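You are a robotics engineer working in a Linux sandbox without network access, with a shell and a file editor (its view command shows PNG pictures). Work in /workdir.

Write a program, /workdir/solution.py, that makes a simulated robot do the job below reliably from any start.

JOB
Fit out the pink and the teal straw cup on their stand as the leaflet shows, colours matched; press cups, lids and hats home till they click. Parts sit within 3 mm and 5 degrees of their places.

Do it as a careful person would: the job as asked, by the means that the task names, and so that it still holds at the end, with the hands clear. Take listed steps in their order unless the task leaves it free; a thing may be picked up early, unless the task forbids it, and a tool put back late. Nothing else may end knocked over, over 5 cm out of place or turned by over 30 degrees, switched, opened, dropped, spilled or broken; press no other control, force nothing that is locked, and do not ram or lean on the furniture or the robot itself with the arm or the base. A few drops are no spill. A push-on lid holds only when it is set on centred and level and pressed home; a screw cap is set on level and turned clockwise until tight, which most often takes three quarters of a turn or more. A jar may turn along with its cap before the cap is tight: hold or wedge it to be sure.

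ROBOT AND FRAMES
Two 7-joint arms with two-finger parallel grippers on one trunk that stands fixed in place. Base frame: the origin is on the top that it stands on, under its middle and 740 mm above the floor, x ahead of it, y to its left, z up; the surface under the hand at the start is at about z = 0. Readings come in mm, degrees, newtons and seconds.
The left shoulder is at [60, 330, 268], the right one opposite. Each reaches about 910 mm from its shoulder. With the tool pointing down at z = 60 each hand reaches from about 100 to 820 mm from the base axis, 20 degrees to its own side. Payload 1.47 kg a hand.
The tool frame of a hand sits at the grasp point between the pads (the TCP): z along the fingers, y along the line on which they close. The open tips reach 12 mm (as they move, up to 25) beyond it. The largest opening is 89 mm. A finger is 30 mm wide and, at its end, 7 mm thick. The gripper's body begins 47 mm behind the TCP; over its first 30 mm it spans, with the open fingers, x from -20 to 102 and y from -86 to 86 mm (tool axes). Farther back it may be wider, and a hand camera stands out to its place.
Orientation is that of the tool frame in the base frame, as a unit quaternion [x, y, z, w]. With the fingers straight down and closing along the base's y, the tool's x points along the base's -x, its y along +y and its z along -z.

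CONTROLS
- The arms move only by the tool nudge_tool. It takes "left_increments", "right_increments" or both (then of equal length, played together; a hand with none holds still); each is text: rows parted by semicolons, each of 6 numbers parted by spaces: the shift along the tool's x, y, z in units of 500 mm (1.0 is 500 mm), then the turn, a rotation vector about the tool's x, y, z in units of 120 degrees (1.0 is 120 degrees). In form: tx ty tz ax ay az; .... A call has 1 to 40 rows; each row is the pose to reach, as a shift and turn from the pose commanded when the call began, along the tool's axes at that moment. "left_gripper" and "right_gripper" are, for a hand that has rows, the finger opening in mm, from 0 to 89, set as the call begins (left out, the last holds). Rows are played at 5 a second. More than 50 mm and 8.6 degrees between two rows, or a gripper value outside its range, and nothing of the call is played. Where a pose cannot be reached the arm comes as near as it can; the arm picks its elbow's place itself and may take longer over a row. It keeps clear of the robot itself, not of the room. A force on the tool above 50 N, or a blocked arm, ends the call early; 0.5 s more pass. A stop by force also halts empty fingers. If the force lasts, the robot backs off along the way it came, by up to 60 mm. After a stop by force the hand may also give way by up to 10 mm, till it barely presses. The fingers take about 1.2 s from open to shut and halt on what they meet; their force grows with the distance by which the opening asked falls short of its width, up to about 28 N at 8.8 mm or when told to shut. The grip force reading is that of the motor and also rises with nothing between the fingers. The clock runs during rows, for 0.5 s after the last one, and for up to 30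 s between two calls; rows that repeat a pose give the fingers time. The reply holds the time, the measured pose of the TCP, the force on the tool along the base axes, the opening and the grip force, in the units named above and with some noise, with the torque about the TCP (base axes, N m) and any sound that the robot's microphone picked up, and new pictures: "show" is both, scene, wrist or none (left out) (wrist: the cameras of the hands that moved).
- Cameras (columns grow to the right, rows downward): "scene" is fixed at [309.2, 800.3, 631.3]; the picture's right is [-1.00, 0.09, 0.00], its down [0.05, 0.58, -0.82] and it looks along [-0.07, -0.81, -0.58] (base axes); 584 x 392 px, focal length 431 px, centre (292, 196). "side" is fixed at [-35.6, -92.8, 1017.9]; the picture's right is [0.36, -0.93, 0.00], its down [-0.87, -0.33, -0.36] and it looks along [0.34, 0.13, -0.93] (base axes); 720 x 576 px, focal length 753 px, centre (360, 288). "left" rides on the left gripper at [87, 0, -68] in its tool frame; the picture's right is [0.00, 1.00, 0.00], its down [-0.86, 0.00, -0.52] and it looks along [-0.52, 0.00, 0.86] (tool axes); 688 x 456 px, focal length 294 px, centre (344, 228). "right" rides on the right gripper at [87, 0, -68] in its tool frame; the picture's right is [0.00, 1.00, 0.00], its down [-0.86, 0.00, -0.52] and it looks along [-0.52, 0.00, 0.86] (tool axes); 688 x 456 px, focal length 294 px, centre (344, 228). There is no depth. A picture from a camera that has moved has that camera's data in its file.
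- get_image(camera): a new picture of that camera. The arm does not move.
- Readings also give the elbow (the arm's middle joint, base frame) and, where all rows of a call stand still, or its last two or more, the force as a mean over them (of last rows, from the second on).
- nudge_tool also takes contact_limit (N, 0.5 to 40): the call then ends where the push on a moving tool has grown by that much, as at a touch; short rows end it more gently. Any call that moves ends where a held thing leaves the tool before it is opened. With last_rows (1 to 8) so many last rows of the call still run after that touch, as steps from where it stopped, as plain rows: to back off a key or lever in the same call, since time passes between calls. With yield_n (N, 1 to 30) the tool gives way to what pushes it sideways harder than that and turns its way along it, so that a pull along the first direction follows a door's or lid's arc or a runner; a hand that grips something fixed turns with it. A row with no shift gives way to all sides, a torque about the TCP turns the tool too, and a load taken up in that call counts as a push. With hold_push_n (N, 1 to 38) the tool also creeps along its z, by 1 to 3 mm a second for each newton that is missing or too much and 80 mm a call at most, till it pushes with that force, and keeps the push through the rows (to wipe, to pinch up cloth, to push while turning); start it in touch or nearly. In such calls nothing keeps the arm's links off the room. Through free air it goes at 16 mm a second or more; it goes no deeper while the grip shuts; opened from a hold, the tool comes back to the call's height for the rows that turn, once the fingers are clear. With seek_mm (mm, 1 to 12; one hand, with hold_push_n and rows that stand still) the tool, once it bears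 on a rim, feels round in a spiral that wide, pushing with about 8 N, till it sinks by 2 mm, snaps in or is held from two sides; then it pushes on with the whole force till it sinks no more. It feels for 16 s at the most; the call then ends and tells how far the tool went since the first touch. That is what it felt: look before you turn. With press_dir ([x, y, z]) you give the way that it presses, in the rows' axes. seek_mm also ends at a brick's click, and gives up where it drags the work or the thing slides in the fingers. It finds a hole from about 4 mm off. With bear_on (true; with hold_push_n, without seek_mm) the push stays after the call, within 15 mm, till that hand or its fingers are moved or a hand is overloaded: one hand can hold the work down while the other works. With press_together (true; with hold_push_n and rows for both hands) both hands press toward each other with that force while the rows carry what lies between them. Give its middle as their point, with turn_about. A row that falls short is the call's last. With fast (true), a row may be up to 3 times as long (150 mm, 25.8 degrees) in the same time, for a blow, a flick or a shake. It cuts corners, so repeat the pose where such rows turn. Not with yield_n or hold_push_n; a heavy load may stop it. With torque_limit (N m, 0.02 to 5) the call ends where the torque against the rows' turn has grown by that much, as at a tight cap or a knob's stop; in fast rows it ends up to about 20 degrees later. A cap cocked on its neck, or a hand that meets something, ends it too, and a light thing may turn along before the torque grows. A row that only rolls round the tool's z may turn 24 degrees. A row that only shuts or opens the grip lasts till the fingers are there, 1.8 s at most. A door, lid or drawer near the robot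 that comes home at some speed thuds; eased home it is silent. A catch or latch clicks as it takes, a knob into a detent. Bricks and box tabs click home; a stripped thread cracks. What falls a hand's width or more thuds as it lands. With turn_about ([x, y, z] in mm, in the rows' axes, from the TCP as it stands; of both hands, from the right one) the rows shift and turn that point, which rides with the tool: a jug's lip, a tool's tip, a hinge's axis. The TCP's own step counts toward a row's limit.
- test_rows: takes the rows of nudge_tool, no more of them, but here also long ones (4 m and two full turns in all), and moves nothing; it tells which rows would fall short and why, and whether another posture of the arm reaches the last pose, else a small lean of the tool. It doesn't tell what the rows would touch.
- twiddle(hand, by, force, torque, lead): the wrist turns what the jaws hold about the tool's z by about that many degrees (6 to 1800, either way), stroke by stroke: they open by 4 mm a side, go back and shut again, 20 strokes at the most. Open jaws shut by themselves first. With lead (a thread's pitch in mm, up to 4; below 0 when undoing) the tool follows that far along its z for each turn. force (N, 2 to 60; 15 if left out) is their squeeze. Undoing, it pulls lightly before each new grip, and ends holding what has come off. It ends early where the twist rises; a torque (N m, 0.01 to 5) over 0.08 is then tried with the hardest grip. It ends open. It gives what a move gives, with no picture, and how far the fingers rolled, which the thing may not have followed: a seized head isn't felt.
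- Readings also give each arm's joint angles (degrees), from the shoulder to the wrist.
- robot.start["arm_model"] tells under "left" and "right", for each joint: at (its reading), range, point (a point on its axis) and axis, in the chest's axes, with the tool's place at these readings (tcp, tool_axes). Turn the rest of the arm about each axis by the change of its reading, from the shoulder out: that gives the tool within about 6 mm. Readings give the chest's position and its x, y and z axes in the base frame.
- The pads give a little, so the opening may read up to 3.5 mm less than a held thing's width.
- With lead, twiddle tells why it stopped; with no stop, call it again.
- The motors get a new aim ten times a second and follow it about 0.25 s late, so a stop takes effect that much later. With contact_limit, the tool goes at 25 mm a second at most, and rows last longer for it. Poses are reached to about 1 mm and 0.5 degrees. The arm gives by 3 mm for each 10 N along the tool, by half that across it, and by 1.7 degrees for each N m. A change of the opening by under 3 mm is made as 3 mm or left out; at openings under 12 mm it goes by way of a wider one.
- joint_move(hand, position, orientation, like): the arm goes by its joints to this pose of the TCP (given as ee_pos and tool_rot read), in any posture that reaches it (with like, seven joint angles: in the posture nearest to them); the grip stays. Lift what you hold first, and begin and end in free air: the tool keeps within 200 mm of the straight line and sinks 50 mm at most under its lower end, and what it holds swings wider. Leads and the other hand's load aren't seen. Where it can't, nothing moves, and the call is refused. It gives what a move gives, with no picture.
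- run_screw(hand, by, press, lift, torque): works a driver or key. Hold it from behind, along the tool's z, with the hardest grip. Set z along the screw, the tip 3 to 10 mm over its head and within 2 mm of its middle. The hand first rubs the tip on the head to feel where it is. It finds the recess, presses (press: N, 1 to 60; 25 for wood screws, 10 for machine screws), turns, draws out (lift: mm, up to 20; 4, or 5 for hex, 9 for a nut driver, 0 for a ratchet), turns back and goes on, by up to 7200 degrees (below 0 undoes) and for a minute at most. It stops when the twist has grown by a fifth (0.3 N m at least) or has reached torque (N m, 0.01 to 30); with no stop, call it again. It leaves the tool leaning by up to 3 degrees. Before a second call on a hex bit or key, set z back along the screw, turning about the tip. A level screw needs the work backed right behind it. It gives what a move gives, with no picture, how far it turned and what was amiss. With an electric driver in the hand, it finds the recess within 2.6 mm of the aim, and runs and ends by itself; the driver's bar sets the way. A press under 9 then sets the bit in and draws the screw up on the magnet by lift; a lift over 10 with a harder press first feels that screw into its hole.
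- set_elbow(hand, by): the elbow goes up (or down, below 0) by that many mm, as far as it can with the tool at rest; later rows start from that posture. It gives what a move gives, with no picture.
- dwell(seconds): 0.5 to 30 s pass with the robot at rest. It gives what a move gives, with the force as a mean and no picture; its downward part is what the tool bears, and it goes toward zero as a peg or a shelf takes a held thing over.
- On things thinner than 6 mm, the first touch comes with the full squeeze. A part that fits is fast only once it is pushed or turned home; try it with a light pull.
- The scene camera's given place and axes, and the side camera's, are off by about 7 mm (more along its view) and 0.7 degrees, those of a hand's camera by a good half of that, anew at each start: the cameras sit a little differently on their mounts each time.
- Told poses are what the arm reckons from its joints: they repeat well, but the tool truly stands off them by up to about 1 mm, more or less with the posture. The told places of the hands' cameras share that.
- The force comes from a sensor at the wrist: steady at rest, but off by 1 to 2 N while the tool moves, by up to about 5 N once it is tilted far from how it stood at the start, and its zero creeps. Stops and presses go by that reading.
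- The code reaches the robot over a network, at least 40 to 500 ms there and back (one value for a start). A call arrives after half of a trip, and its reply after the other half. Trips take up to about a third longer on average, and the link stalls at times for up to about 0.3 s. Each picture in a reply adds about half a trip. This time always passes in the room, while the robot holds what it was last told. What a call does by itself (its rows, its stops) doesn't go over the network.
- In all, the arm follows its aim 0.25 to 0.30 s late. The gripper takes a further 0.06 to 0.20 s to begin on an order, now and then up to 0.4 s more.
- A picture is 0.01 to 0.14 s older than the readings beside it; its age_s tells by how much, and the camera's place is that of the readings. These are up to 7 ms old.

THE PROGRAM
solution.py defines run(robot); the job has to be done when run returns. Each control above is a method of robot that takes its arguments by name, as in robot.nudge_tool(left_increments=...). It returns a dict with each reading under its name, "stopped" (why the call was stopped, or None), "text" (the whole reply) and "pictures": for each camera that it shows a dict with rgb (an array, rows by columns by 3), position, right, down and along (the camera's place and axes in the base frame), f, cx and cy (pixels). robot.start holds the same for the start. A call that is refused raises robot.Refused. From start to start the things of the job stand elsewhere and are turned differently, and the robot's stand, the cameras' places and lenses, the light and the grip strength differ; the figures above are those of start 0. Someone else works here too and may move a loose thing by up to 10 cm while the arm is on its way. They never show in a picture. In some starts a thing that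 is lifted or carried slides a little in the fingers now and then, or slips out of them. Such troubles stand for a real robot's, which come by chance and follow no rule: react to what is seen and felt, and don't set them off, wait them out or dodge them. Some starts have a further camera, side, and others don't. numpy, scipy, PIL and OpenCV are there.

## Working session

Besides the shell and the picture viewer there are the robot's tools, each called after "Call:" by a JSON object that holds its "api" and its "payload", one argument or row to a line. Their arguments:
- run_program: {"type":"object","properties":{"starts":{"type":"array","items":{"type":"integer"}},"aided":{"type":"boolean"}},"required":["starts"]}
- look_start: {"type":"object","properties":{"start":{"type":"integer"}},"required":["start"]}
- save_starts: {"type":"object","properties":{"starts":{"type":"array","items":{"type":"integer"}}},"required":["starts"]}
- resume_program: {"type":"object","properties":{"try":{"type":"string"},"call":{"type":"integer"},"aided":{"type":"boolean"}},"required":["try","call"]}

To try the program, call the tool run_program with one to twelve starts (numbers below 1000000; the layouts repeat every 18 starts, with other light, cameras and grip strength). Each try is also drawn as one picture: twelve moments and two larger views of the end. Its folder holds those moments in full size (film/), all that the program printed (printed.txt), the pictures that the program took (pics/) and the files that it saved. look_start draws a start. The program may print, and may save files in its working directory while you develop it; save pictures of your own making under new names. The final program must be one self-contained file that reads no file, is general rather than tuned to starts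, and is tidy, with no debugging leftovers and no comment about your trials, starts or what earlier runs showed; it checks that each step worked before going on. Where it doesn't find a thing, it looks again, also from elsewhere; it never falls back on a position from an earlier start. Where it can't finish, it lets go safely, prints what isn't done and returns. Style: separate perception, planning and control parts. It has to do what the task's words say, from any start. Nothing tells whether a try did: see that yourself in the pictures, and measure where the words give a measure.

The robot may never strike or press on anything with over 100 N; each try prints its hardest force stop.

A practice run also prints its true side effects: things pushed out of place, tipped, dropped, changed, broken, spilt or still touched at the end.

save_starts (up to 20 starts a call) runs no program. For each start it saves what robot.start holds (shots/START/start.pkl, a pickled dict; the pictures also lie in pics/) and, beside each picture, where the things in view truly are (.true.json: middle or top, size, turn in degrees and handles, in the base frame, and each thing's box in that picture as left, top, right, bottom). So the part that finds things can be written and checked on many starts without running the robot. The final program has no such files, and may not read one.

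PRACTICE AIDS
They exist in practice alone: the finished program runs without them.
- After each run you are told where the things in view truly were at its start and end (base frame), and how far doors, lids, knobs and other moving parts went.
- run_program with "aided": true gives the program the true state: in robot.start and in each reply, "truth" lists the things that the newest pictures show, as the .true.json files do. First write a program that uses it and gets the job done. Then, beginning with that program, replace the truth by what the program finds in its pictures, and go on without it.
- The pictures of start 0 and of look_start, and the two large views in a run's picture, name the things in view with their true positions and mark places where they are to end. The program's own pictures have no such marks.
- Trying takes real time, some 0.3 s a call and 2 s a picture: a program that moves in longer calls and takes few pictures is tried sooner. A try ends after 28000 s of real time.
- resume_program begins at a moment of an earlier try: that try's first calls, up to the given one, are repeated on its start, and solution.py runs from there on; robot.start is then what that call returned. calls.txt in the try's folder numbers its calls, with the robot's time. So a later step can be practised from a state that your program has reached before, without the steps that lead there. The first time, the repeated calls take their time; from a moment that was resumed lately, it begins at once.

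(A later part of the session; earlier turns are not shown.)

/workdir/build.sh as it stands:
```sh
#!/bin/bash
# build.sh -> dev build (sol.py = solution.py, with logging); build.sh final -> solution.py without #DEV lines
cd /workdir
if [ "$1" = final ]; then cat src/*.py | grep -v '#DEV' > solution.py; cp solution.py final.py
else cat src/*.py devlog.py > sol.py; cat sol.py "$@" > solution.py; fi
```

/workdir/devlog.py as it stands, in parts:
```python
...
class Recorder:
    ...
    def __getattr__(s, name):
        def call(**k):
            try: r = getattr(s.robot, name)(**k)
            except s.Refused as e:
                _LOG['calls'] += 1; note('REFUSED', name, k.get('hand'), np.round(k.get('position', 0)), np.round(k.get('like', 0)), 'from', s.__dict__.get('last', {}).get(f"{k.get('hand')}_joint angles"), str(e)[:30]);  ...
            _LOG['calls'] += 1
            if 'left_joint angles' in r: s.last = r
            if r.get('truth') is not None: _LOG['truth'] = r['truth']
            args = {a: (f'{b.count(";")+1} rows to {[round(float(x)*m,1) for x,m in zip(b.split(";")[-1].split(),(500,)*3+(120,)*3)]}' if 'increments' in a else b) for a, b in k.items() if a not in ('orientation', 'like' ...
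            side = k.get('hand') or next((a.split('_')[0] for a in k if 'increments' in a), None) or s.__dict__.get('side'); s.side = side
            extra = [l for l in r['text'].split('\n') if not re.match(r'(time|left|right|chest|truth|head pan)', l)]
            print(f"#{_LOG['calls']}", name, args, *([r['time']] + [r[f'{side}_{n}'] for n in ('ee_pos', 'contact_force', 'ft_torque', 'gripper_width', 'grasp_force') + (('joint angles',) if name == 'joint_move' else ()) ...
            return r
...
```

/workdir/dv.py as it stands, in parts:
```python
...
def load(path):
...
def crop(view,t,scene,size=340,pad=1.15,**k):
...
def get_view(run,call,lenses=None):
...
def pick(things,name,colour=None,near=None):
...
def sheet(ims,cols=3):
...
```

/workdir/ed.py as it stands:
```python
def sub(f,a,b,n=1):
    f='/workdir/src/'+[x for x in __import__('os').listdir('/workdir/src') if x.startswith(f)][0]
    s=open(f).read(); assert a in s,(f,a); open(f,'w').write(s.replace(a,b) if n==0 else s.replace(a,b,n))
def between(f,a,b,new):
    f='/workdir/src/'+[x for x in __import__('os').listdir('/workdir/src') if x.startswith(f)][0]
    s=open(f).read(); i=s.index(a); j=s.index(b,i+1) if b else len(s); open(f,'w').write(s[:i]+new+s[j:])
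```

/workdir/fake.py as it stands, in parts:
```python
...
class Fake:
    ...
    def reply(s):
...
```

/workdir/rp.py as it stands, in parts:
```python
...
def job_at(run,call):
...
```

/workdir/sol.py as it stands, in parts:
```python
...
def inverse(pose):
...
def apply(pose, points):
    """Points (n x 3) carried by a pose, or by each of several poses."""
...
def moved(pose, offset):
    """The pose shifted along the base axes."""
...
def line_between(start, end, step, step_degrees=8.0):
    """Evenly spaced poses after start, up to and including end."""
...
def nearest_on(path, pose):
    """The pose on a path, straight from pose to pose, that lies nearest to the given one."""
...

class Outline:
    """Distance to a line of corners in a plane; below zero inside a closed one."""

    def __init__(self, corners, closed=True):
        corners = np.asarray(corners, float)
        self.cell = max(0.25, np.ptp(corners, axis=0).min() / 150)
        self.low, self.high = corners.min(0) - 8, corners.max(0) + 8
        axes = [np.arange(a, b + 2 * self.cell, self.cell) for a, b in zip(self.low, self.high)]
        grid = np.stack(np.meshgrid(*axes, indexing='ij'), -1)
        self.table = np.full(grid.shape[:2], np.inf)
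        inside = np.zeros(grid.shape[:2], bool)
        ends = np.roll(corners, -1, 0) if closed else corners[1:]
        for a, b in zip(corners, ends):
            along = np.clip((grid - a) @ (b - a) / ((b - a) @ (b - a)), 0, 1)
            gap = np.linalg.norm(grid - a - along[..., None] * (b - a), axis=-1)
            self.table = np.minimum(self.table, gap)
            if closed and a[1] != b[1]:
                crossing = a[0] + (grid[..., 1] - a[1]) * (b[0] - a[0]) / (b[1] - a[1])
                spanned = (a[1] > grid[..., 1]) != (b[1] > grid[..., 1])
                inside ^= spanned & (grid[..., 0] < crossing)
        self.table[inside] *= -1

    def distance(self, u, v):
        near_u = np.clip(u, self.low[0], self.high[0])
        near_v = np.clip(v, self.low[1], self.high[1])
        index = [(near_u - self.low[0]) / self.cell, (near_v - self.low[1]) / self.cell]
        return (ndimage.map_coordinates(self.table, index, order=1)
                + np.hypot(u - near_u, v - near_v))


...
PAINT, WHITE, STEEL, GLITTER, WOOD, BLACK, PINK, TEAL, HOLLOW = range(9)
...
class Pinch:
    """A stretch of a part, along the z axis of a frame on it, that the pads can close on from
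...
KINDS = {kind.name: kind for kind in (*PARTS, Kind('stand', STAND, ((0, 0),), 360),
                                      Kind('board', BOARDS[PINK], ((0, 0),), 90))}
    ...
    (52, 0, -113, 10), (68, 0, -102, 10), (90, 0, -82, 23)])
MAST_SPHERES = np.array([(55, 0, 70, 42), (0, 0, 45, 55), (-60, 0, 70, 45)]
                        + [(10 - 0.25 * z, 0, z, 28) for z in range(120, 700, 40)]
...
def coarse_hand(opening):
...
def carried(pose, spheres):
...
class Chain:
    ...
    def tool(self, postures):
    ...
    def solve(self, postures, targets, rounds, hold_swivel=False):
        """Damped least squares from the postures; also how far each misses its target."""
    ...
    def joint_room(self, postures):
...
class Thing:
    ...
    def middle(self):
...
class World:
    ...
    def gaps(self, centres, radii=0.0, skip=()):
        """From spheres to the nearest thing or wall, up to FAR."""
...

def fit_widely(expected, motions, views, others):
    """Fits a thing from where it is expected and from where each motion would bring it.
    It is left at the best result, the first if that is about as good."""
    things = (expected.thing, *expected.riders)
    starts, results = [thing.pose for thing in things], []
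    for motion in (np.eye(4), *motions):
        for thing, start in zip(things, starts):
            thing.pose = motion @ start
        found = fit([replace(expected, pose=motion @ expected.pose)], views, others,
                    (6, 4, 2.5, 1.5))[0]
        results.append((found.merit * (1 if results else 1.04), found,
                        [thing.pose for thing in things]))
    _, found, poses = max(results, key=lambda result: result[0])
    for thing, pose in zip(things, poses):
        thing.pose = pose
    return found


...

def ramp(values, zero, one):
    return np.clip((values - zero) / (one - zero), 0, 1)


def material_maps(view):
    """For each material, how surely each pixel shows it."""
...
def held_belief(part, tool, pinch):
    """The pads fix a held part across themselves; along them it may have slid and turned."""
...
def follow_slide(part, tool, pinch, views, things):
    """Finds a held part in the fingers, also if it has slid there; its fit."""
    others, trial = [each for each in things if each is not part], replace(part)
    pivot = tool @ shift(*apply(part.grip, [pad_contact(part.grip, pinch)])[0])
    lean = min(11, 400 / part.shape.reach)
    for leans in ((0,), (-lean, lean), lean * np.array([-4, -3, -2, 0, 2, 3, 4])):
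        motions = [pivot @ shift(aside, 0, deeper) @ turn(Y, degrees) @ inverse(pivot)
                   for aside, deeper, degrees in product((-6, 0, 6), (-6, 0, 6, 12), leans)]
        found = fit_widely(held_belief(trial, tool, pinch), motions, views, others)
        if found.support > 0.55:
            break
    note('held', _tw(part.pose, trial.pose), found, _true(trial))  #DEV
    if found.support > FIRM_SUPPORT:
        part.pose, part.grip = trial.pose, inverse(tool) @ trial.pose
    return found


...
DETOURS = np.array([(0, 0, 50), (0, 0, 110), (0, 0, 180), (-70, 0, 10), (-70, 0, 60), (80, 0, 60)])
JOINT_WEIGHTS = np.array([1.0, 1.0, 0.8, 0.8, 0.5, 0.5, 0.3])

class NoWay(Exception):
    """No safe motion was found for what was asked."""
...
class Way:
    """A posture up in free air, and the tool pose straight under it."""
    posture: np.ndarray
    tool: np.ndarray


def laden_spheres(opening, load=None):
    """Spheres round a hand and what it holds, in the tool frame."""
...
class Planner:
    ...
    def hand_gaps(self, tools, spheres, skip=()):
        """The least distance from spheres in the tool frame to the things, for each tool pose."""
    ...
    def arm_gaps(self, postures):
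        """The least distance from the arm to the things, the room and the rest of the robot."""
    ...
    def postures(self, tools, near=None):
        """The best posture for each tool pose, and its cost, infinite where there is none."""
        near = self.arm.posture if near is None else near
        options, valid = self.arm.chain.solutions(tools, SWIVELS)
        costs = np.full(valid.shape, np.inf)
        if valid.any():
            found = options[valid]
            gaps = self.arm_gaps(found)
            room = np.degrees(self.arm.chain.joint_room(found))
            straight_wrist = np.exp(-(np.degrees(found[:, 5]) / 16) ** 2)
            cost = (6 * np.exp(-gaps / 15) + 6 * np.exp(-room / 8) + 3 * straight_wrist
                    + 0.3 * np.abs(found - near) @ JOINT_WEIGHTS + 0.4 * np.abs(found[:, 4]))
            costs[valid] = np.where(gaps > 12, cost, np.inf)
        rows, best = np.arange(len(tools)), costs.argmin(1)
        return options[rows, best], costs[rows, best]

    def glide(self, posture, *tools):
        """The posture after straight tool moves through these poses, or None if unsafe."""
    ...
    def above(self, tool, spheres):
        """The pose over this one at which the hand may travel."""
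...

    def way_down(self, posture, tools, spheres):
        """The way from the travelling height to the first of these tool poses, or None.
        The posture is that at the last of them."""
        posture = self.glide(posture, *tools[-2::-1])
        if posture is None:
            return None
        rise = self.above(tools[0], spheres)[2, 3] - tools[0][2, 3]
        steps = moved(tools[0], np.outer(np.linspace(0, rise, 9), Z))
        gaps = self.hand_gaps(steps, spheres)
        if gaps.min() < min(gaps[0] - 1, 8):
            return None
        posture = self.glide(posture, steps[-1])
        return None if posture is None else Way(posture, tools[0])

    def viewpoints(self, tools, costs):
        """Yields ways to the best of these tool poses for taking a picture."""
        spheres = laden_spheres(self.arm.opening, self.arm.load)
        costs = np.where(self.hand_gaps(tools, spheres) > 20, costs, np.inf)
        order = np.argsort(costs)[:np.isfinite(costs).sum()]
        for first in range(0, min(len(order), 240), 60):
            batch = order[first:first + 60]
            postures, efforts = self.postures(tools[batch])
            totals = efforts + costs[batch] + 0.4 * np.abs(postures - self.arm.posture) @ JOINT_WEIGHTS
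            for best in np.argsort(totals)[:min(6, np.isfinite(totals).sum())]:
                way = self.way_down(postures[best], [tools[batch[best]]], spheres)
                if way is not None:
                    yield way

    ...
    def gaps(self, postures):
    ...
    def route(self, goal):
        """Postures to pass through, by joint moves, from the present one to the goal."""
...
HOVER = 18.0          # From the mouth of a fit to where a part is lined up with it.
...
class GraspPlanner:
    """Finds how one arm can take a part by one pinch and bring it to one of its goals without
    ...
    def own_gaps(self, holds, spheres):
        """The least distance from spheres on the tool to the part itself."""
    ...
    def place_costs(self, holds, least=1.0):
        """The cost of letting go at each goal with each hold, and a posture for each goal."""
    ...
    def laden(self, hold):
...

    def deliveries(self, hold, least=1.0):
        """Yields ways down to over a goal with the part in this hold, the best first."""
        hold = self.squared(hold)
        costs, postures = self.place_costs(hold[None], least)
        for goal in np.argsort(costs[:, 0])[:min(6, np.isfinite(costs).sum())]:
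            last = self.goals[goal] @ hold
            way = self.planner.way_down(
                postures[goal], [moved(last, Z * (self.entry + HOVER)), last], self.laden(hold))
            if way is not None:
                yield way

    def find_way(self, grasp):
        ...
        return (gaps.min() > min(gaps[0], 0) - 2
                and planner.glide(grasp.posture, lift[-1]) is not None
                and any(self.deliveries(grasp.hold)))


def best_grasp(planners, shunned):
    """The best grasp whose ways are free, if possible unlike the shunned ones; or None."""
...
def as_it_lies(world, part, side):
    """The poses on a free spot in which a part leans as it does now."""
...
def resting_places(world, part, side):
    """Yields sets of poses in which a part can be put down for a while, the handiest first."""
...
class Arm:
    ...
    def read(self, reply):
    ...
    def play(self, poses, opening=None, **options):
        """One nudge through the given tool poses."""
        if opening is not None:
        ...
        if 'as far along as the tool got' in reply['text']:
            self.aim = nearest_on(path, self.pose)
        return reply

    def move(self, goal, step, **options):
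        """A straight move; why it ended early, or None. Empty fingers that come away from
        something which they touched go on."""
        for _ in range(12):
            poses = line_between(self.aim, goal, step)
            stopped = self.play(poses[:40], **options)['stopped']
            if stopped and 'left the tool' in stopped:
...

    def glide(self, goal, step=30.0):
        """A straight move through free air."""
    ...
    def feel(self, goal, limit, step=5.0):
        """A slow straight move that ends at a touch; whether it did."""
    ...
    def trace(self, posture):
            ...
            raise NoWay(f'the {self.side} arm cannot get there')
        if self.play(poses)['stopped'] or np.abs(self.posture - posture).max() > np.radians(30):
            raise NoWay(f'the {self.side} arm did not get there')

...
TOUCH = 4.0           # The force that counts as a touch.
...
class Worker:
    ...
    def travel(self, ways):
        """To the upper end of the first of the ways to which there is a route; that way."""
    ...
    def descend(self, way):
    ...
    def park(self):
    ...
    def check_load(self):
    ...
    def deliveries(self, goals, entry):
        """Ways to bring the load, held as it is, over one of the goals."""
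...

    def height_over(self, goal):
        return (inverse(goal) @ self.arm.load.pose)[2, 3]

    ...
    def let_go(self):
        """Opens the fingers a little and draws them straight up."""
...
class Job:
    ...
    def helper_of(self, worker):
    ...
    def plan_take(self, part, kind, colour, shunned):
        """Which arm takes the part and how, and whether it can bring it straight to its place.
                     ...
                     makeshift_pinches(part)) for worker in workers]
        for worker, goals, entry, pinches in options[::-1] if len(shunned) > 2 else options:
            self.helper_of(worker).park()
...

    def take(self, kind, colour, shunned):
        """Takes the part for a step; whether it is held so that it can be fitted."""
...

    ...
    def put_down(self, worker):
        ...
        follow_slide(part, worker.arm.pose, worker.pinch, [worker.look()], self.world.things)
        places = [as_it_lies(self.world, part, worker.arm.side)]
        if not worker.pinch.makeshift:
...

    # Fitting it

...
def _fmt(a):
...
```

```bash
cd /workdir; cat > t.py <<'EOF'
from rp import *
from scipy.optimize import least_squares
S=pickle.load(open('bound.pkl','rb'))
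for name,f in (('fine',hand_spheres),('coarse',coarse_hand)):
    H=np.array([carried(T,f(o)) for o,T in S]); r=np.hypot(H[...,0]-60,H[...,1]+330); z=H[...,2]; R=H[...,3]
    def gap(p):
        return np.min([np.hypot(r,z-np.clip(z,a,b))-R-c for a,b,c in ((p[0],p[0],p[1]),(p[2],p[2],p[3]),(p[4],p[4],p[5]),(p[6],p[6],p[7]))],0)
    s=least_squares(lambda p:gap(p).min(1),[20,80,80,80,150,70,220,60],loss='soft_l1',f_scale=2)
    g=gap(s.x); k=g.argmin(1); g=g.min(1)
    print(name,s.x.round(),np.percentile(g,[1,10,50,90,97,99]).round(1))
    n=len(f(0))-12
    print([(int(j-n),np.percentile(g[k==j],[5,50,95]).round().tolist(),int((k==j).sum())) for j in np.unique(k) if j>=n], np.percentile(g[k<n],[1,10,50,90,99]).round(1))
    T=[job.workers[s_].arm.chain.tool(np.radians(q))[0] for job in [job_at('020_start128',37)] for s_,q in (('right',[6.3, 34.8, 33.5, 148.3, 141.2, -58.6, 18.6]),('left',[ -58.,38,-30,144,-147,-57,-39.]))]
    H=np.array([carried(t,f(31)) for t in T]); r=np.hypot(H[...,0]-60,np.abs(H[...,1])-330); z=H[...,2]; R=H[...,3]; print(gap(s.x).min(1))
EOF
python t.py; sed -n '96,101p' runs/020_start133/replies.txt | cut -c1-200
```

```text
fine [139.  72.  61.  85. 169.  70. 216.  64.] [-12.4  -7.2   0.2   4.3  12.6  24.9]
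[(8, [-10.0, -5.0, 4.0], 25), (11, [-11.0, -2.0, 34.0], 28)] [-12.2  -6.5   0.3   4.   13. ]
[ 1.45721975 -4.70523231]
coarse [399.  98.  60.  80. 140.  68. 216.  61.] [-14.5  -7.4   0.2   5.6   7.7  18.3]
[(7, [-2.0, -1.0, 0.0], 2), (8, [-6.0, -2.0, 7.0], 27), (11, [-8.0, 3.0, 26.0], 32)] [-15.   -7.6   0.2   5.4   7.6]
[-3.95526652 -0.82940439]
#97 nudge_tool {'left_increments': '9 rows to [0.0, 0.0, 40.0, -0.0, -0.0, -0.0]', 'contact_limit': 5.0} 204.3 [137.4, 407.0, 32.6] [1.2, 1.7, -1.4] [-0.32, 0.11, -0.19] 30.9 0.0  []
#98 dwell {'seconds': 0.5} 205.5 [137.3, 407.3, 32.7] [1.3, 1.6, -1.4] [-0.32, 0.13, -0.19] 30.9 0.1  []
#99 nudge_tool {'left_increments': '2 rows to [0.0, 0.0, 0.0, 0.0, 0.0, 0.0]', 'left_gripper': 9.0} 207.3 [137.4, 407.3, 32.7] [1.1, 1.6, -1.3] [-0.3, 0.09, -0.16] 18.3 22.0  []
#100 dwell {'seconds': 0.5} 208.5 [137.4, 407.3, 32.7] [1.4, 1.7, -1.3] [-0.31, 0.13, -0.21] 18.3 21.8  []
#101 nudge_tool {'left_increments': '10 rows to [35.4, -12.4, -33.0, 0.0, 0.0, 0.0]', 'contact_limit': 14} 211.2 [137.1, 407.5, 82.8] [1.3, 1.5, -1.6] [-0.33, 0.11, -0.18] 18.3 22.2  []
#102 nudge_tool {'left_increments': '4 rows to [71.3, -24.9, -66.4, 0.0, 0.0, 0.0]'} 213.1 [137.0, 406.9, 184.2] [1.5, 1.5, -1.4] [-0.31, 0.14, -0.21] 18.3 22.0  []
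```

```bash
cd /workdir; cat > t.py <<'EOF'
from rp import *
job=job_at('020_start141',116); W=job.world; hat=[t for t in W.things if t.grip is not None][0]; w=job.right
print(hat.grip.round(2), M._fmt(hat), w.arm.pose.round(2))
v,things=get_view('020_start141',113); h=[t for t in things if t.grip is not None][0]; print(h.grip.round(2)); 
g=as_it_lies(W,hat,'right'); print(g[0].round(1))
gp=GraspPlanner(w.planner,hat,Pinch(18.9,-1,1,makeshift=True),g,0); hold=inverse(hat.grip)
print(gp.own_gaps(hold[None],laden_spheres(27.9)), gp.place_costs(hold[None],-1)[0].T)
v2,things2=get_view('020_start141',116); h2=[t for t in things2 if t.grip is not None][0]
cv2.imwrite('v/a.png',sheet([crop(v,h,things,pad=2.2),crop(v2,h2,things2,pad=2.2)],2))
EOF
python t.py
```

```text
[[-0.67 -0.    0.75 -5.08]
 [-0.   -1.   -0.   -0.16]
 [ 0.75 -0.    0.67 10.23]
 [ 0.    0.    0.    1.  ]] <hatt [340.5, 191.1, 163.9] t126.7 h180> [[  0.99   0.     0.14 328.85]
 [  0.    -1.     0.   190.77]
 [  0.14  -0.    -0.99 174.65]
 [  0.     0.     0.     1.  ]]
[[ -0.41  -0.     0.91 -11.23]
 [  0.    -1.    -0.    -0.04]
 [  0.91  -0.     0.41  19.95]
 [  0.     0.     0.     1.  ]]
[[  -0.6   -0.     0.8  403.8]
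 [   0.     1.     0.  -360.1]
 [  -0.8    0.    -0.6   18. ]
 [   0.     0.     0.     1. ]]
[4.23978549] [[4.1670103  3.90761372 3.75374808        inf 3.70316438 4.85924127 5.68329741 2.05945139 1.93161558 2.35110604 3.07399517 3.84784519]]
```

View /workdir/v/a.png

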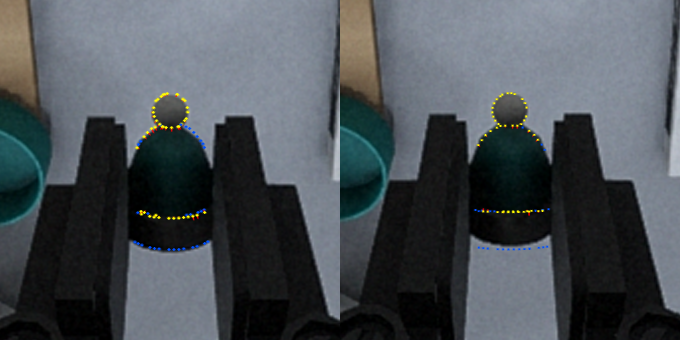

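```bash
cd /workdir; sed -n '108,118p' runs/020_start141/replies.txt | cut -c1-160; grep -A12 '#113 TROUBLE' runs/020_start141/dev.txt | cut -c1-150 | head -5; cat >> t.py <<'EOF'
w.arm.load=hat; w.arm.opening=9; w.pinch=Pinch(18.9,-1,1,makeshift=True)
T=v2.tool; q,miss=w.arm.chain.solve(w.arm.posture[None],T[None],30); w.arm.posture=q[0]; w.arm.pose=w.arm.aim=T
print(w.planner.gaps(q), np.degrees(q).round(), job.left.arm.pose[:3,3])
ways=list(w.deliveries(g,0)); print(len(ways))
costs,post=gp.place_costs(hold[None],-1)
for k in np.argsort(costs[:,0])[:3]:
    last=g[k]@hold; laden=gp.laden(hold); print(last[:3,3].round(), gp.planner.hand_gaps(np.array([moved(last,Z*z) for z in (0,18,40,80,120)]),laden).round(1), gp.planner.glide(post[k],moved(last,Z*18)) is None)
for way in ways[:2]:
    try: print(len(w.planner.route(way.posture)))
    except NoWay as e: print(e)
EOF
python t.py | tail -8
```

```text
#108 nudge_tool {'right_increments': '2 rows to [0.0, 0.0, 0.0, 0.0, 0.0, 0.0]', 'right_gripper': 8.876599481401286} 276.4 [334.2, 190.7, 32.1] [0.0, 0.3, 0.5] 
#109 dwell {'seconds': 0.5} 277.6 [334.2, 190.8, 32.1] [0.0, 0.4, 0.4] [-0.06, 0.0, -0.02] 17.1 20.6  []
#110 nudge_tool {'right_increments': '10 rows to [4.5, -0.0, -49.8, 0.0, 0.0, 0.0]', 'contact_limit': 14} 280.3 [334.2, 190.9, 82.1] [0.0, 0.2, 0.4] [-0.02, 0.0
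#111 nudge_tool {'right_increments': '4 rows to [9.0, -0.0, -100.1, 0.0, 0.0, 0.0]'} 282.1 [333.4, 190.9, 182.7] [-0.1, 0.3, 0.2] [-0.05, -0.01, -0.03] 17.1 20.
#112 dwell {'seconds': 0.5} 283.2 [333.5, 190.9, 182.9] [0.1, 0.4, 0.5] [-0.05, 0.03, -0.03] 17.1 20.7  []
#113 get_image {'camera': 'right'}  
#114 dwell {'seconds': 0.5} 287.5 [333.5, 190.9, 183.0] [-0.1, 0.4, 0.6] [-0.06, -0.01, -0.03] 17.1 21.2  []
#115 dwell {'seconds': 0.5} 288.7 [333.5, 190.9, 182.9] [-0.1, 0.6, 0.2] [-0.09, -0.01, -0.03] 17.1 20.9  []
#116 get_image {'camera': 'right'}  
#113 TROUBLE NoWay('the right arm finds no clear route')
#116 held [5.18, -0.0, 7.38, -0.06, 7.57, -0.05] [0.53/52] true [338.0, 191.0, 158.0] t105 y54.0
#116 Traceback (most recent call last):
  File "solution.py", line 2704, in go
    job.take(kind, colour, shunned); job.put_down(job.holder()); note('DONE', colour, forced); break
 [  -0.8    0.    -0.6   18. ]
 [   0.     0.     0.     1. ]]
[4.23978549] [[4.1670103  3.90761372 3.75374808        inf 3.70316438 4.85924127 5.68329741 2.05945139 1.93161558 2.35110604 3.07399517 3.84784519]]
[30.13741748] [[ 32.  28.  39.  94. -25.  64.  79.]] [368.00000245 440.12674913 297.45988158]
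0
[ 418. -354.   29.] [ 0.9 18.9 19.9 30.7 32.9] False
[ 421. -356.   29.] [ 0.9 18.9 31.8 37.1 43.6] False
[ 415. -353.   29.] [ 0.9  5.3  5.3 19.  22.8] False
```

```bash
cd /workdir; cat >> t.py <<'EOF'
print('----')
P=gp.planner
for k in np.argsort(costs[:,0])[:6]:
    last=g[k]@hold; top=P.above(moved(last,Z*18),laden); q=post[k]; out=[]
    for T in line_between(last,top,25):
        q=w.arm.chain.solve(q[None],T[None],6)[0][0]; out.append((round(P.arm_gaps(q[None])[0]),round(np.degrees(w.arm.chain.joint_room(q)))))
    print(np.degrees(post[k]).round(),out, P.hand_gaps(moved(moved(last,Z*18),np.outer(np.linspace(0,top[2,3]-last[2,3]-18,9),Z)),laden).round())
print(W.right_wall,[M._fmt(t) for t in W.things if np.linalg.norm(t.middle[:2]-g[0][:2,3])<150])
EOF
python t.py | sed -n '/----/,$p'
```

```text
----
[ 28.   6. -30. 150.  -4.  28. 122.] [(23, 32), (11, 33), (1, 34), (-8, 35), (-15, 37), (-20, 40)] [19. 20. 21. 25. 33. 33. 33. 33. 33.]
[ 28.   7. -30. 148.   2.  31. 146.] [(27, 26), (15, 23), (5, 21), (-3, 20), (-10, 19), (-16, 19)] [19. 32. 35. 37. 37. 38. 42. 50. 50.]
[ 28.   4. -30. 153.  -8.  24.  95.] [(18, 29), (6, 30), (-5, 31), (-13, 33), (-20, 35), (-25, 37)] [ 5.  5.  7. 12. 21. 23. 23. 23. 23.]
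[ 27.   2. -30. 156.  -9.  20.  66.] [(12, 26), (0, 27), (-10, 28), (-18, 30), (-24, 32), (-29, 34)] [19. 24. 25. 29. 33. 33. 33. 33. 33.]
[  24.    6.  -30.  149.   15.   30. -139.] [(9, 33), (3, 33), (-2, 35), (-7, 36), (-12, 38), (-16, 40)] [19. 23. 23. 27. 32. 41. 42. 42. 42.]
[ 24.   3. -30. 154.  17.  22. -82.] [(8, 27), (0, 27), (-9, 29), (-15, 30), (-19, 32), (-22, 35)] [18. 18. 18. 22. 28. 38. 42. 42. 42.]
-485 ['<cupp [360.4, -231.9, 34.1] t87.9 h151>', '<strawp [418.2, -260.0, 89.5] t0.0 h-1>', '<hatp [339.5, -359.9, 5.7] t105.5 h-147>']
```

```bash
cd /workdir; cat > e1.py <<'EOF'
from ed import *
sub('25','MAST_SPHERES =','''FOOT_SPHERES = np.array([(0, 0, 60, 80), (0, 0, 140, 68), (0, 0, 216, 61)])   # Under a shoulder.
MAST_SPHERES =''')
sub('50','''    """A posture up in free air, and the tool pose straight under it."""
    posture: np.ndarray
    tool: np.ndarray
''','''    """A posture up in free air, the tool pose straight under it, and the posture at the end."""
    posture: np.ndarray
    tool: np.ndarray
    last_posture: np.ndarray
''')
sub('50','''        return options[rows, best], costs[rows, best]
''','''        return options[rows, best], costs[rows, best] + RISKY * self.crowding(tools)

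    def crowding(self, tools):
        """How likely the robot is to refuse its hand this near to the foot of the arm."""
        hand = coarse_hand(self.opening or self.arm.opening)
        foot = FOOT_SPHERES[:, :3] + self.arm.chain.points[0] * [1, 1, 0]
        apart = np.linalg.norm(apply(tools, hand[:, :3])[:, :, None] - foot, axis=-1)
        return ramp((apart - hand[:, 3:] - FOOT_SPHERES[:, 3]).min((1, 2)), 10, -5)
''')
sub('50','JOINT_WEIGHTS = ','RISKY = 20.0   # The cost of what will most likely fail.\nJOINT_WEIGHTS = ')
between('50','    def way_down','    def viewpoints','''    def way_down(self, posture, tools, spheres):
        """The way from the travelling height through these tool poses, or None. It ends in the
        given posture if that can be reached so, else it starts in the best one."""
        top = self.above(tools[0], spheres)
        gaps = self.hand_gaps(np.linspace(tools[0], top, 9), spheres)
        if gaps.min() < min(gaps[0] - 1, 8):
            return None
        high = self.glide(posture, *tools[-2::-1], top)
        if high is None:
            (high,), (cost,) = self.postures(top[None])
            posture = self.glide(high, *tools) if np.isfinite(cost) else None
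        return None if posture is None else Way(high, tools[0], posture)

''')
sub('55',"planner.glide(grasp.posture, lift[-1])","planner.glide(grasp.way.last_posture, lift[-1])")
sub('45','''def ramp(values, zero, one):
    return np.clip((values - zero) / (one - zero), 0, 1)


''','')
sub('10','''class Outline:''','''def ramp(values, zero, one):
    return np.clip((values - zero) / (one - zero), 0, 1)


class Outline:''')
sub('60','''            self.aim = nearest_on(path, self.pose)
        return reply
''','''            self.aim = nearest_on(path, self.pose)
        if 'out of reach' in reply['text']:
            self.aim = self.pose
            return reply['stopped'] or 'out of reach'
        return reply['stopped']
''')
sub('60','"""One nudge through the given tool poses."""','"""One nudge through the given tool poses; why it ended early, or None."""')
sub('60',"stopped = self.play(poses[:40], **options)['stopped']","stopped = self.play(poses[:40], **options)")
sub('60',"if self.play(poses)['stopped'] or","if self.play(poses) or")
between('80',"        for worker, goals, entry, pinches in options[::-1]","    def take(",'''        plans = []
        for worker, goals, entry, pinches in options:
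            self.helper_of(worker).park()
            grasp = best_grasp([GraspPlanner(worker.planner, part, pinch, goals, entry)
                                for pinch in pinches], shunned)
            if grasp is not None:
                plans.append((worker, grasp, goals is places))
                if grasp.cost < RISKY - 4 * len(shunned):
                    break
        if not plans:
            raise NoWay(f'no way to take the {kind.name}')
        return min(plans, key=lambda plan: plan[1].cost)

''')
between('80',"        places = [as_it_lies","    # Fitting it",'''        way = worker.travel(worker.ways_to_rest())
        worker.descend(way)
        worker.check_load()
        rest = moved(way.tool @ part.grip, -Z * HOVER)
        worker.arm.feel(moved(way.tool, -Z * (HOVER + 6)), TOUCH, 3)
        worker.let_go()
        part.pose = rest

''')
between('70','    def deliveries','    def height_over','''    def deliveries(self, goals, entry, pinch=None):
        """Ways to bring the load, held as it is, over one of the goals."""
        planner = GraspPlanner(self.planner, self.arm.load, pinch or self.pinch, goals, entry)
        return planner.deliveries(inverse(self.arm.load.grip), least=-1.0)

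    def ways_to_rest(self):
        """Ways to bring the load over a place to put it down; at worst, leaning as it does."""
        where = self.world, self.arm.load, self.arm.side
        for goals in () if self.pinch.makeshift else resting_places(*where):
            yield from self.deliveries(goals, 0)
        yield from self.deliveries(as_it_lies(*where), 0, replace(self.pinch, makeshift=True))

''')
sub('40','def fit_widely(expected, motions, views, others):','def fit_widely(expected, motions, views, others, favour=1.04):')
sub('40','It is left at the best result, the first if that is about as good."""','It is left at the best result, with some favour for the first."""')
sub('40','(1 if results else 1.04)','(1 if results else favour)')
sub('47',"found = fit_widely(held_belief(trial, tool, pinch), motions, views, others)","""found = fit_widely(held_belief(trial, tool, pinch), motions, views, others,
                           favour=1.04 if len(views) > 1 else 1.25)""")
s=open('/workdir/devlog.py').read()
s=s.replace("r'(time|left|right|chest|truth|head pan)'","r'(time|left_|right_|chest|truth|head pan)'")
open('/workdir/devlog.py','w').write(s)
EOF
python e1.py; ./build.sh; cat > t.py <<'EOF'
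from rp import *
import sys
for run,col,call in (('018_start133',TEAL,664),('018_start128',PINK,548),('018_start141',PINK,583)):
    job=job_at(run,call); W=job.world; hat=pick(W.things,'hat',col)
    t=time.time()
    try:
        w,g,d=job.plan_take(hat,KINDS['hat'],col,[]); T=hat.pose@g.hold; w.arm.opening=g.opening
        print(w.arm.side,d,round(g.cost,1),g.pinch.width,g.opening,T[:3,2:].round(2).tolist(),w.planner.crowding(T[None]),time.time()-t)
    except NoWay as e: print(e,time.time()-t)
EOF
python t.py
```

```text
left True 33.3 19 31.0 [[0.17, 136.94], [-0.73, 406.32], [-0.67, 34.36]] [0.86401824] 35.914424657821655
right False 11.7 29.351924121312663 47.35192412131266 [[-0.36, 173.16], [0.1, -373.87], [-0.93, 29.27]] [0.] 71.8034553527832
right False 8.6 29.33478397940263 47.33478397940263 [[-0.04, 314.58], [0.13, -22.71], [-0.99, 28.32]] [0.] 12.902087450027466
```

```bash
cd /workdir; ls; wc -l src/*.py; cat build.sh; ls runs 2>/dev/null | tail -5
```

```text
ba.py
base.py
bl.py
bl2.py
bound.pkl
build.sh
dev.txt
dev_close.py
dev_collect.py
devlog.py
dims.py
dv.py
e1.py
e2.py
ed.py
fake.py
geo0.py
mont.py
moves.py
o0.txt
o1.txt
ov.py
pics
pr.py
rect.py
rp.py
runs
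shots
sol.py
sol_old.py
solution.py
src
src_v1
src_v2
src_v3
start0
t.py
t2.py
t_kin.py
tdet.py
tplan.py
tr.py
tsurvey.py
v
x1.py
x2.py
x3.py
x4.py
xp.py
    18 src/00_head.py
   269 src/10_geometry.py
   129 src/20_parts.py
   150 src/25_robot.py
    52 src/30_world.py
   324 src/40_perception.py
   339 src/45_search.py
   131 src/47_tracking.py
   245 src/50_planning.py
   268 src/55_grasps.py
   142 src/60_control.py
   185 src/70_work.py
   405 src/80_job.py
  2657 total
#!/bin/bash
# build.sh -> dev build (sol.py = solution.py, with logging); build.sh final -> solution.py without #DEV lines
cd /workdir
if [ "$1" = final ]; then cat src/*.py | grep -v '#DEV' > solution.py; cp solution.py final.py
else cat src/*.py devlog.py > sol.py; cat sol.py "$@" > solution.py; fi
020_start128
020_start133
020_start141
021_start128
022_start128
```

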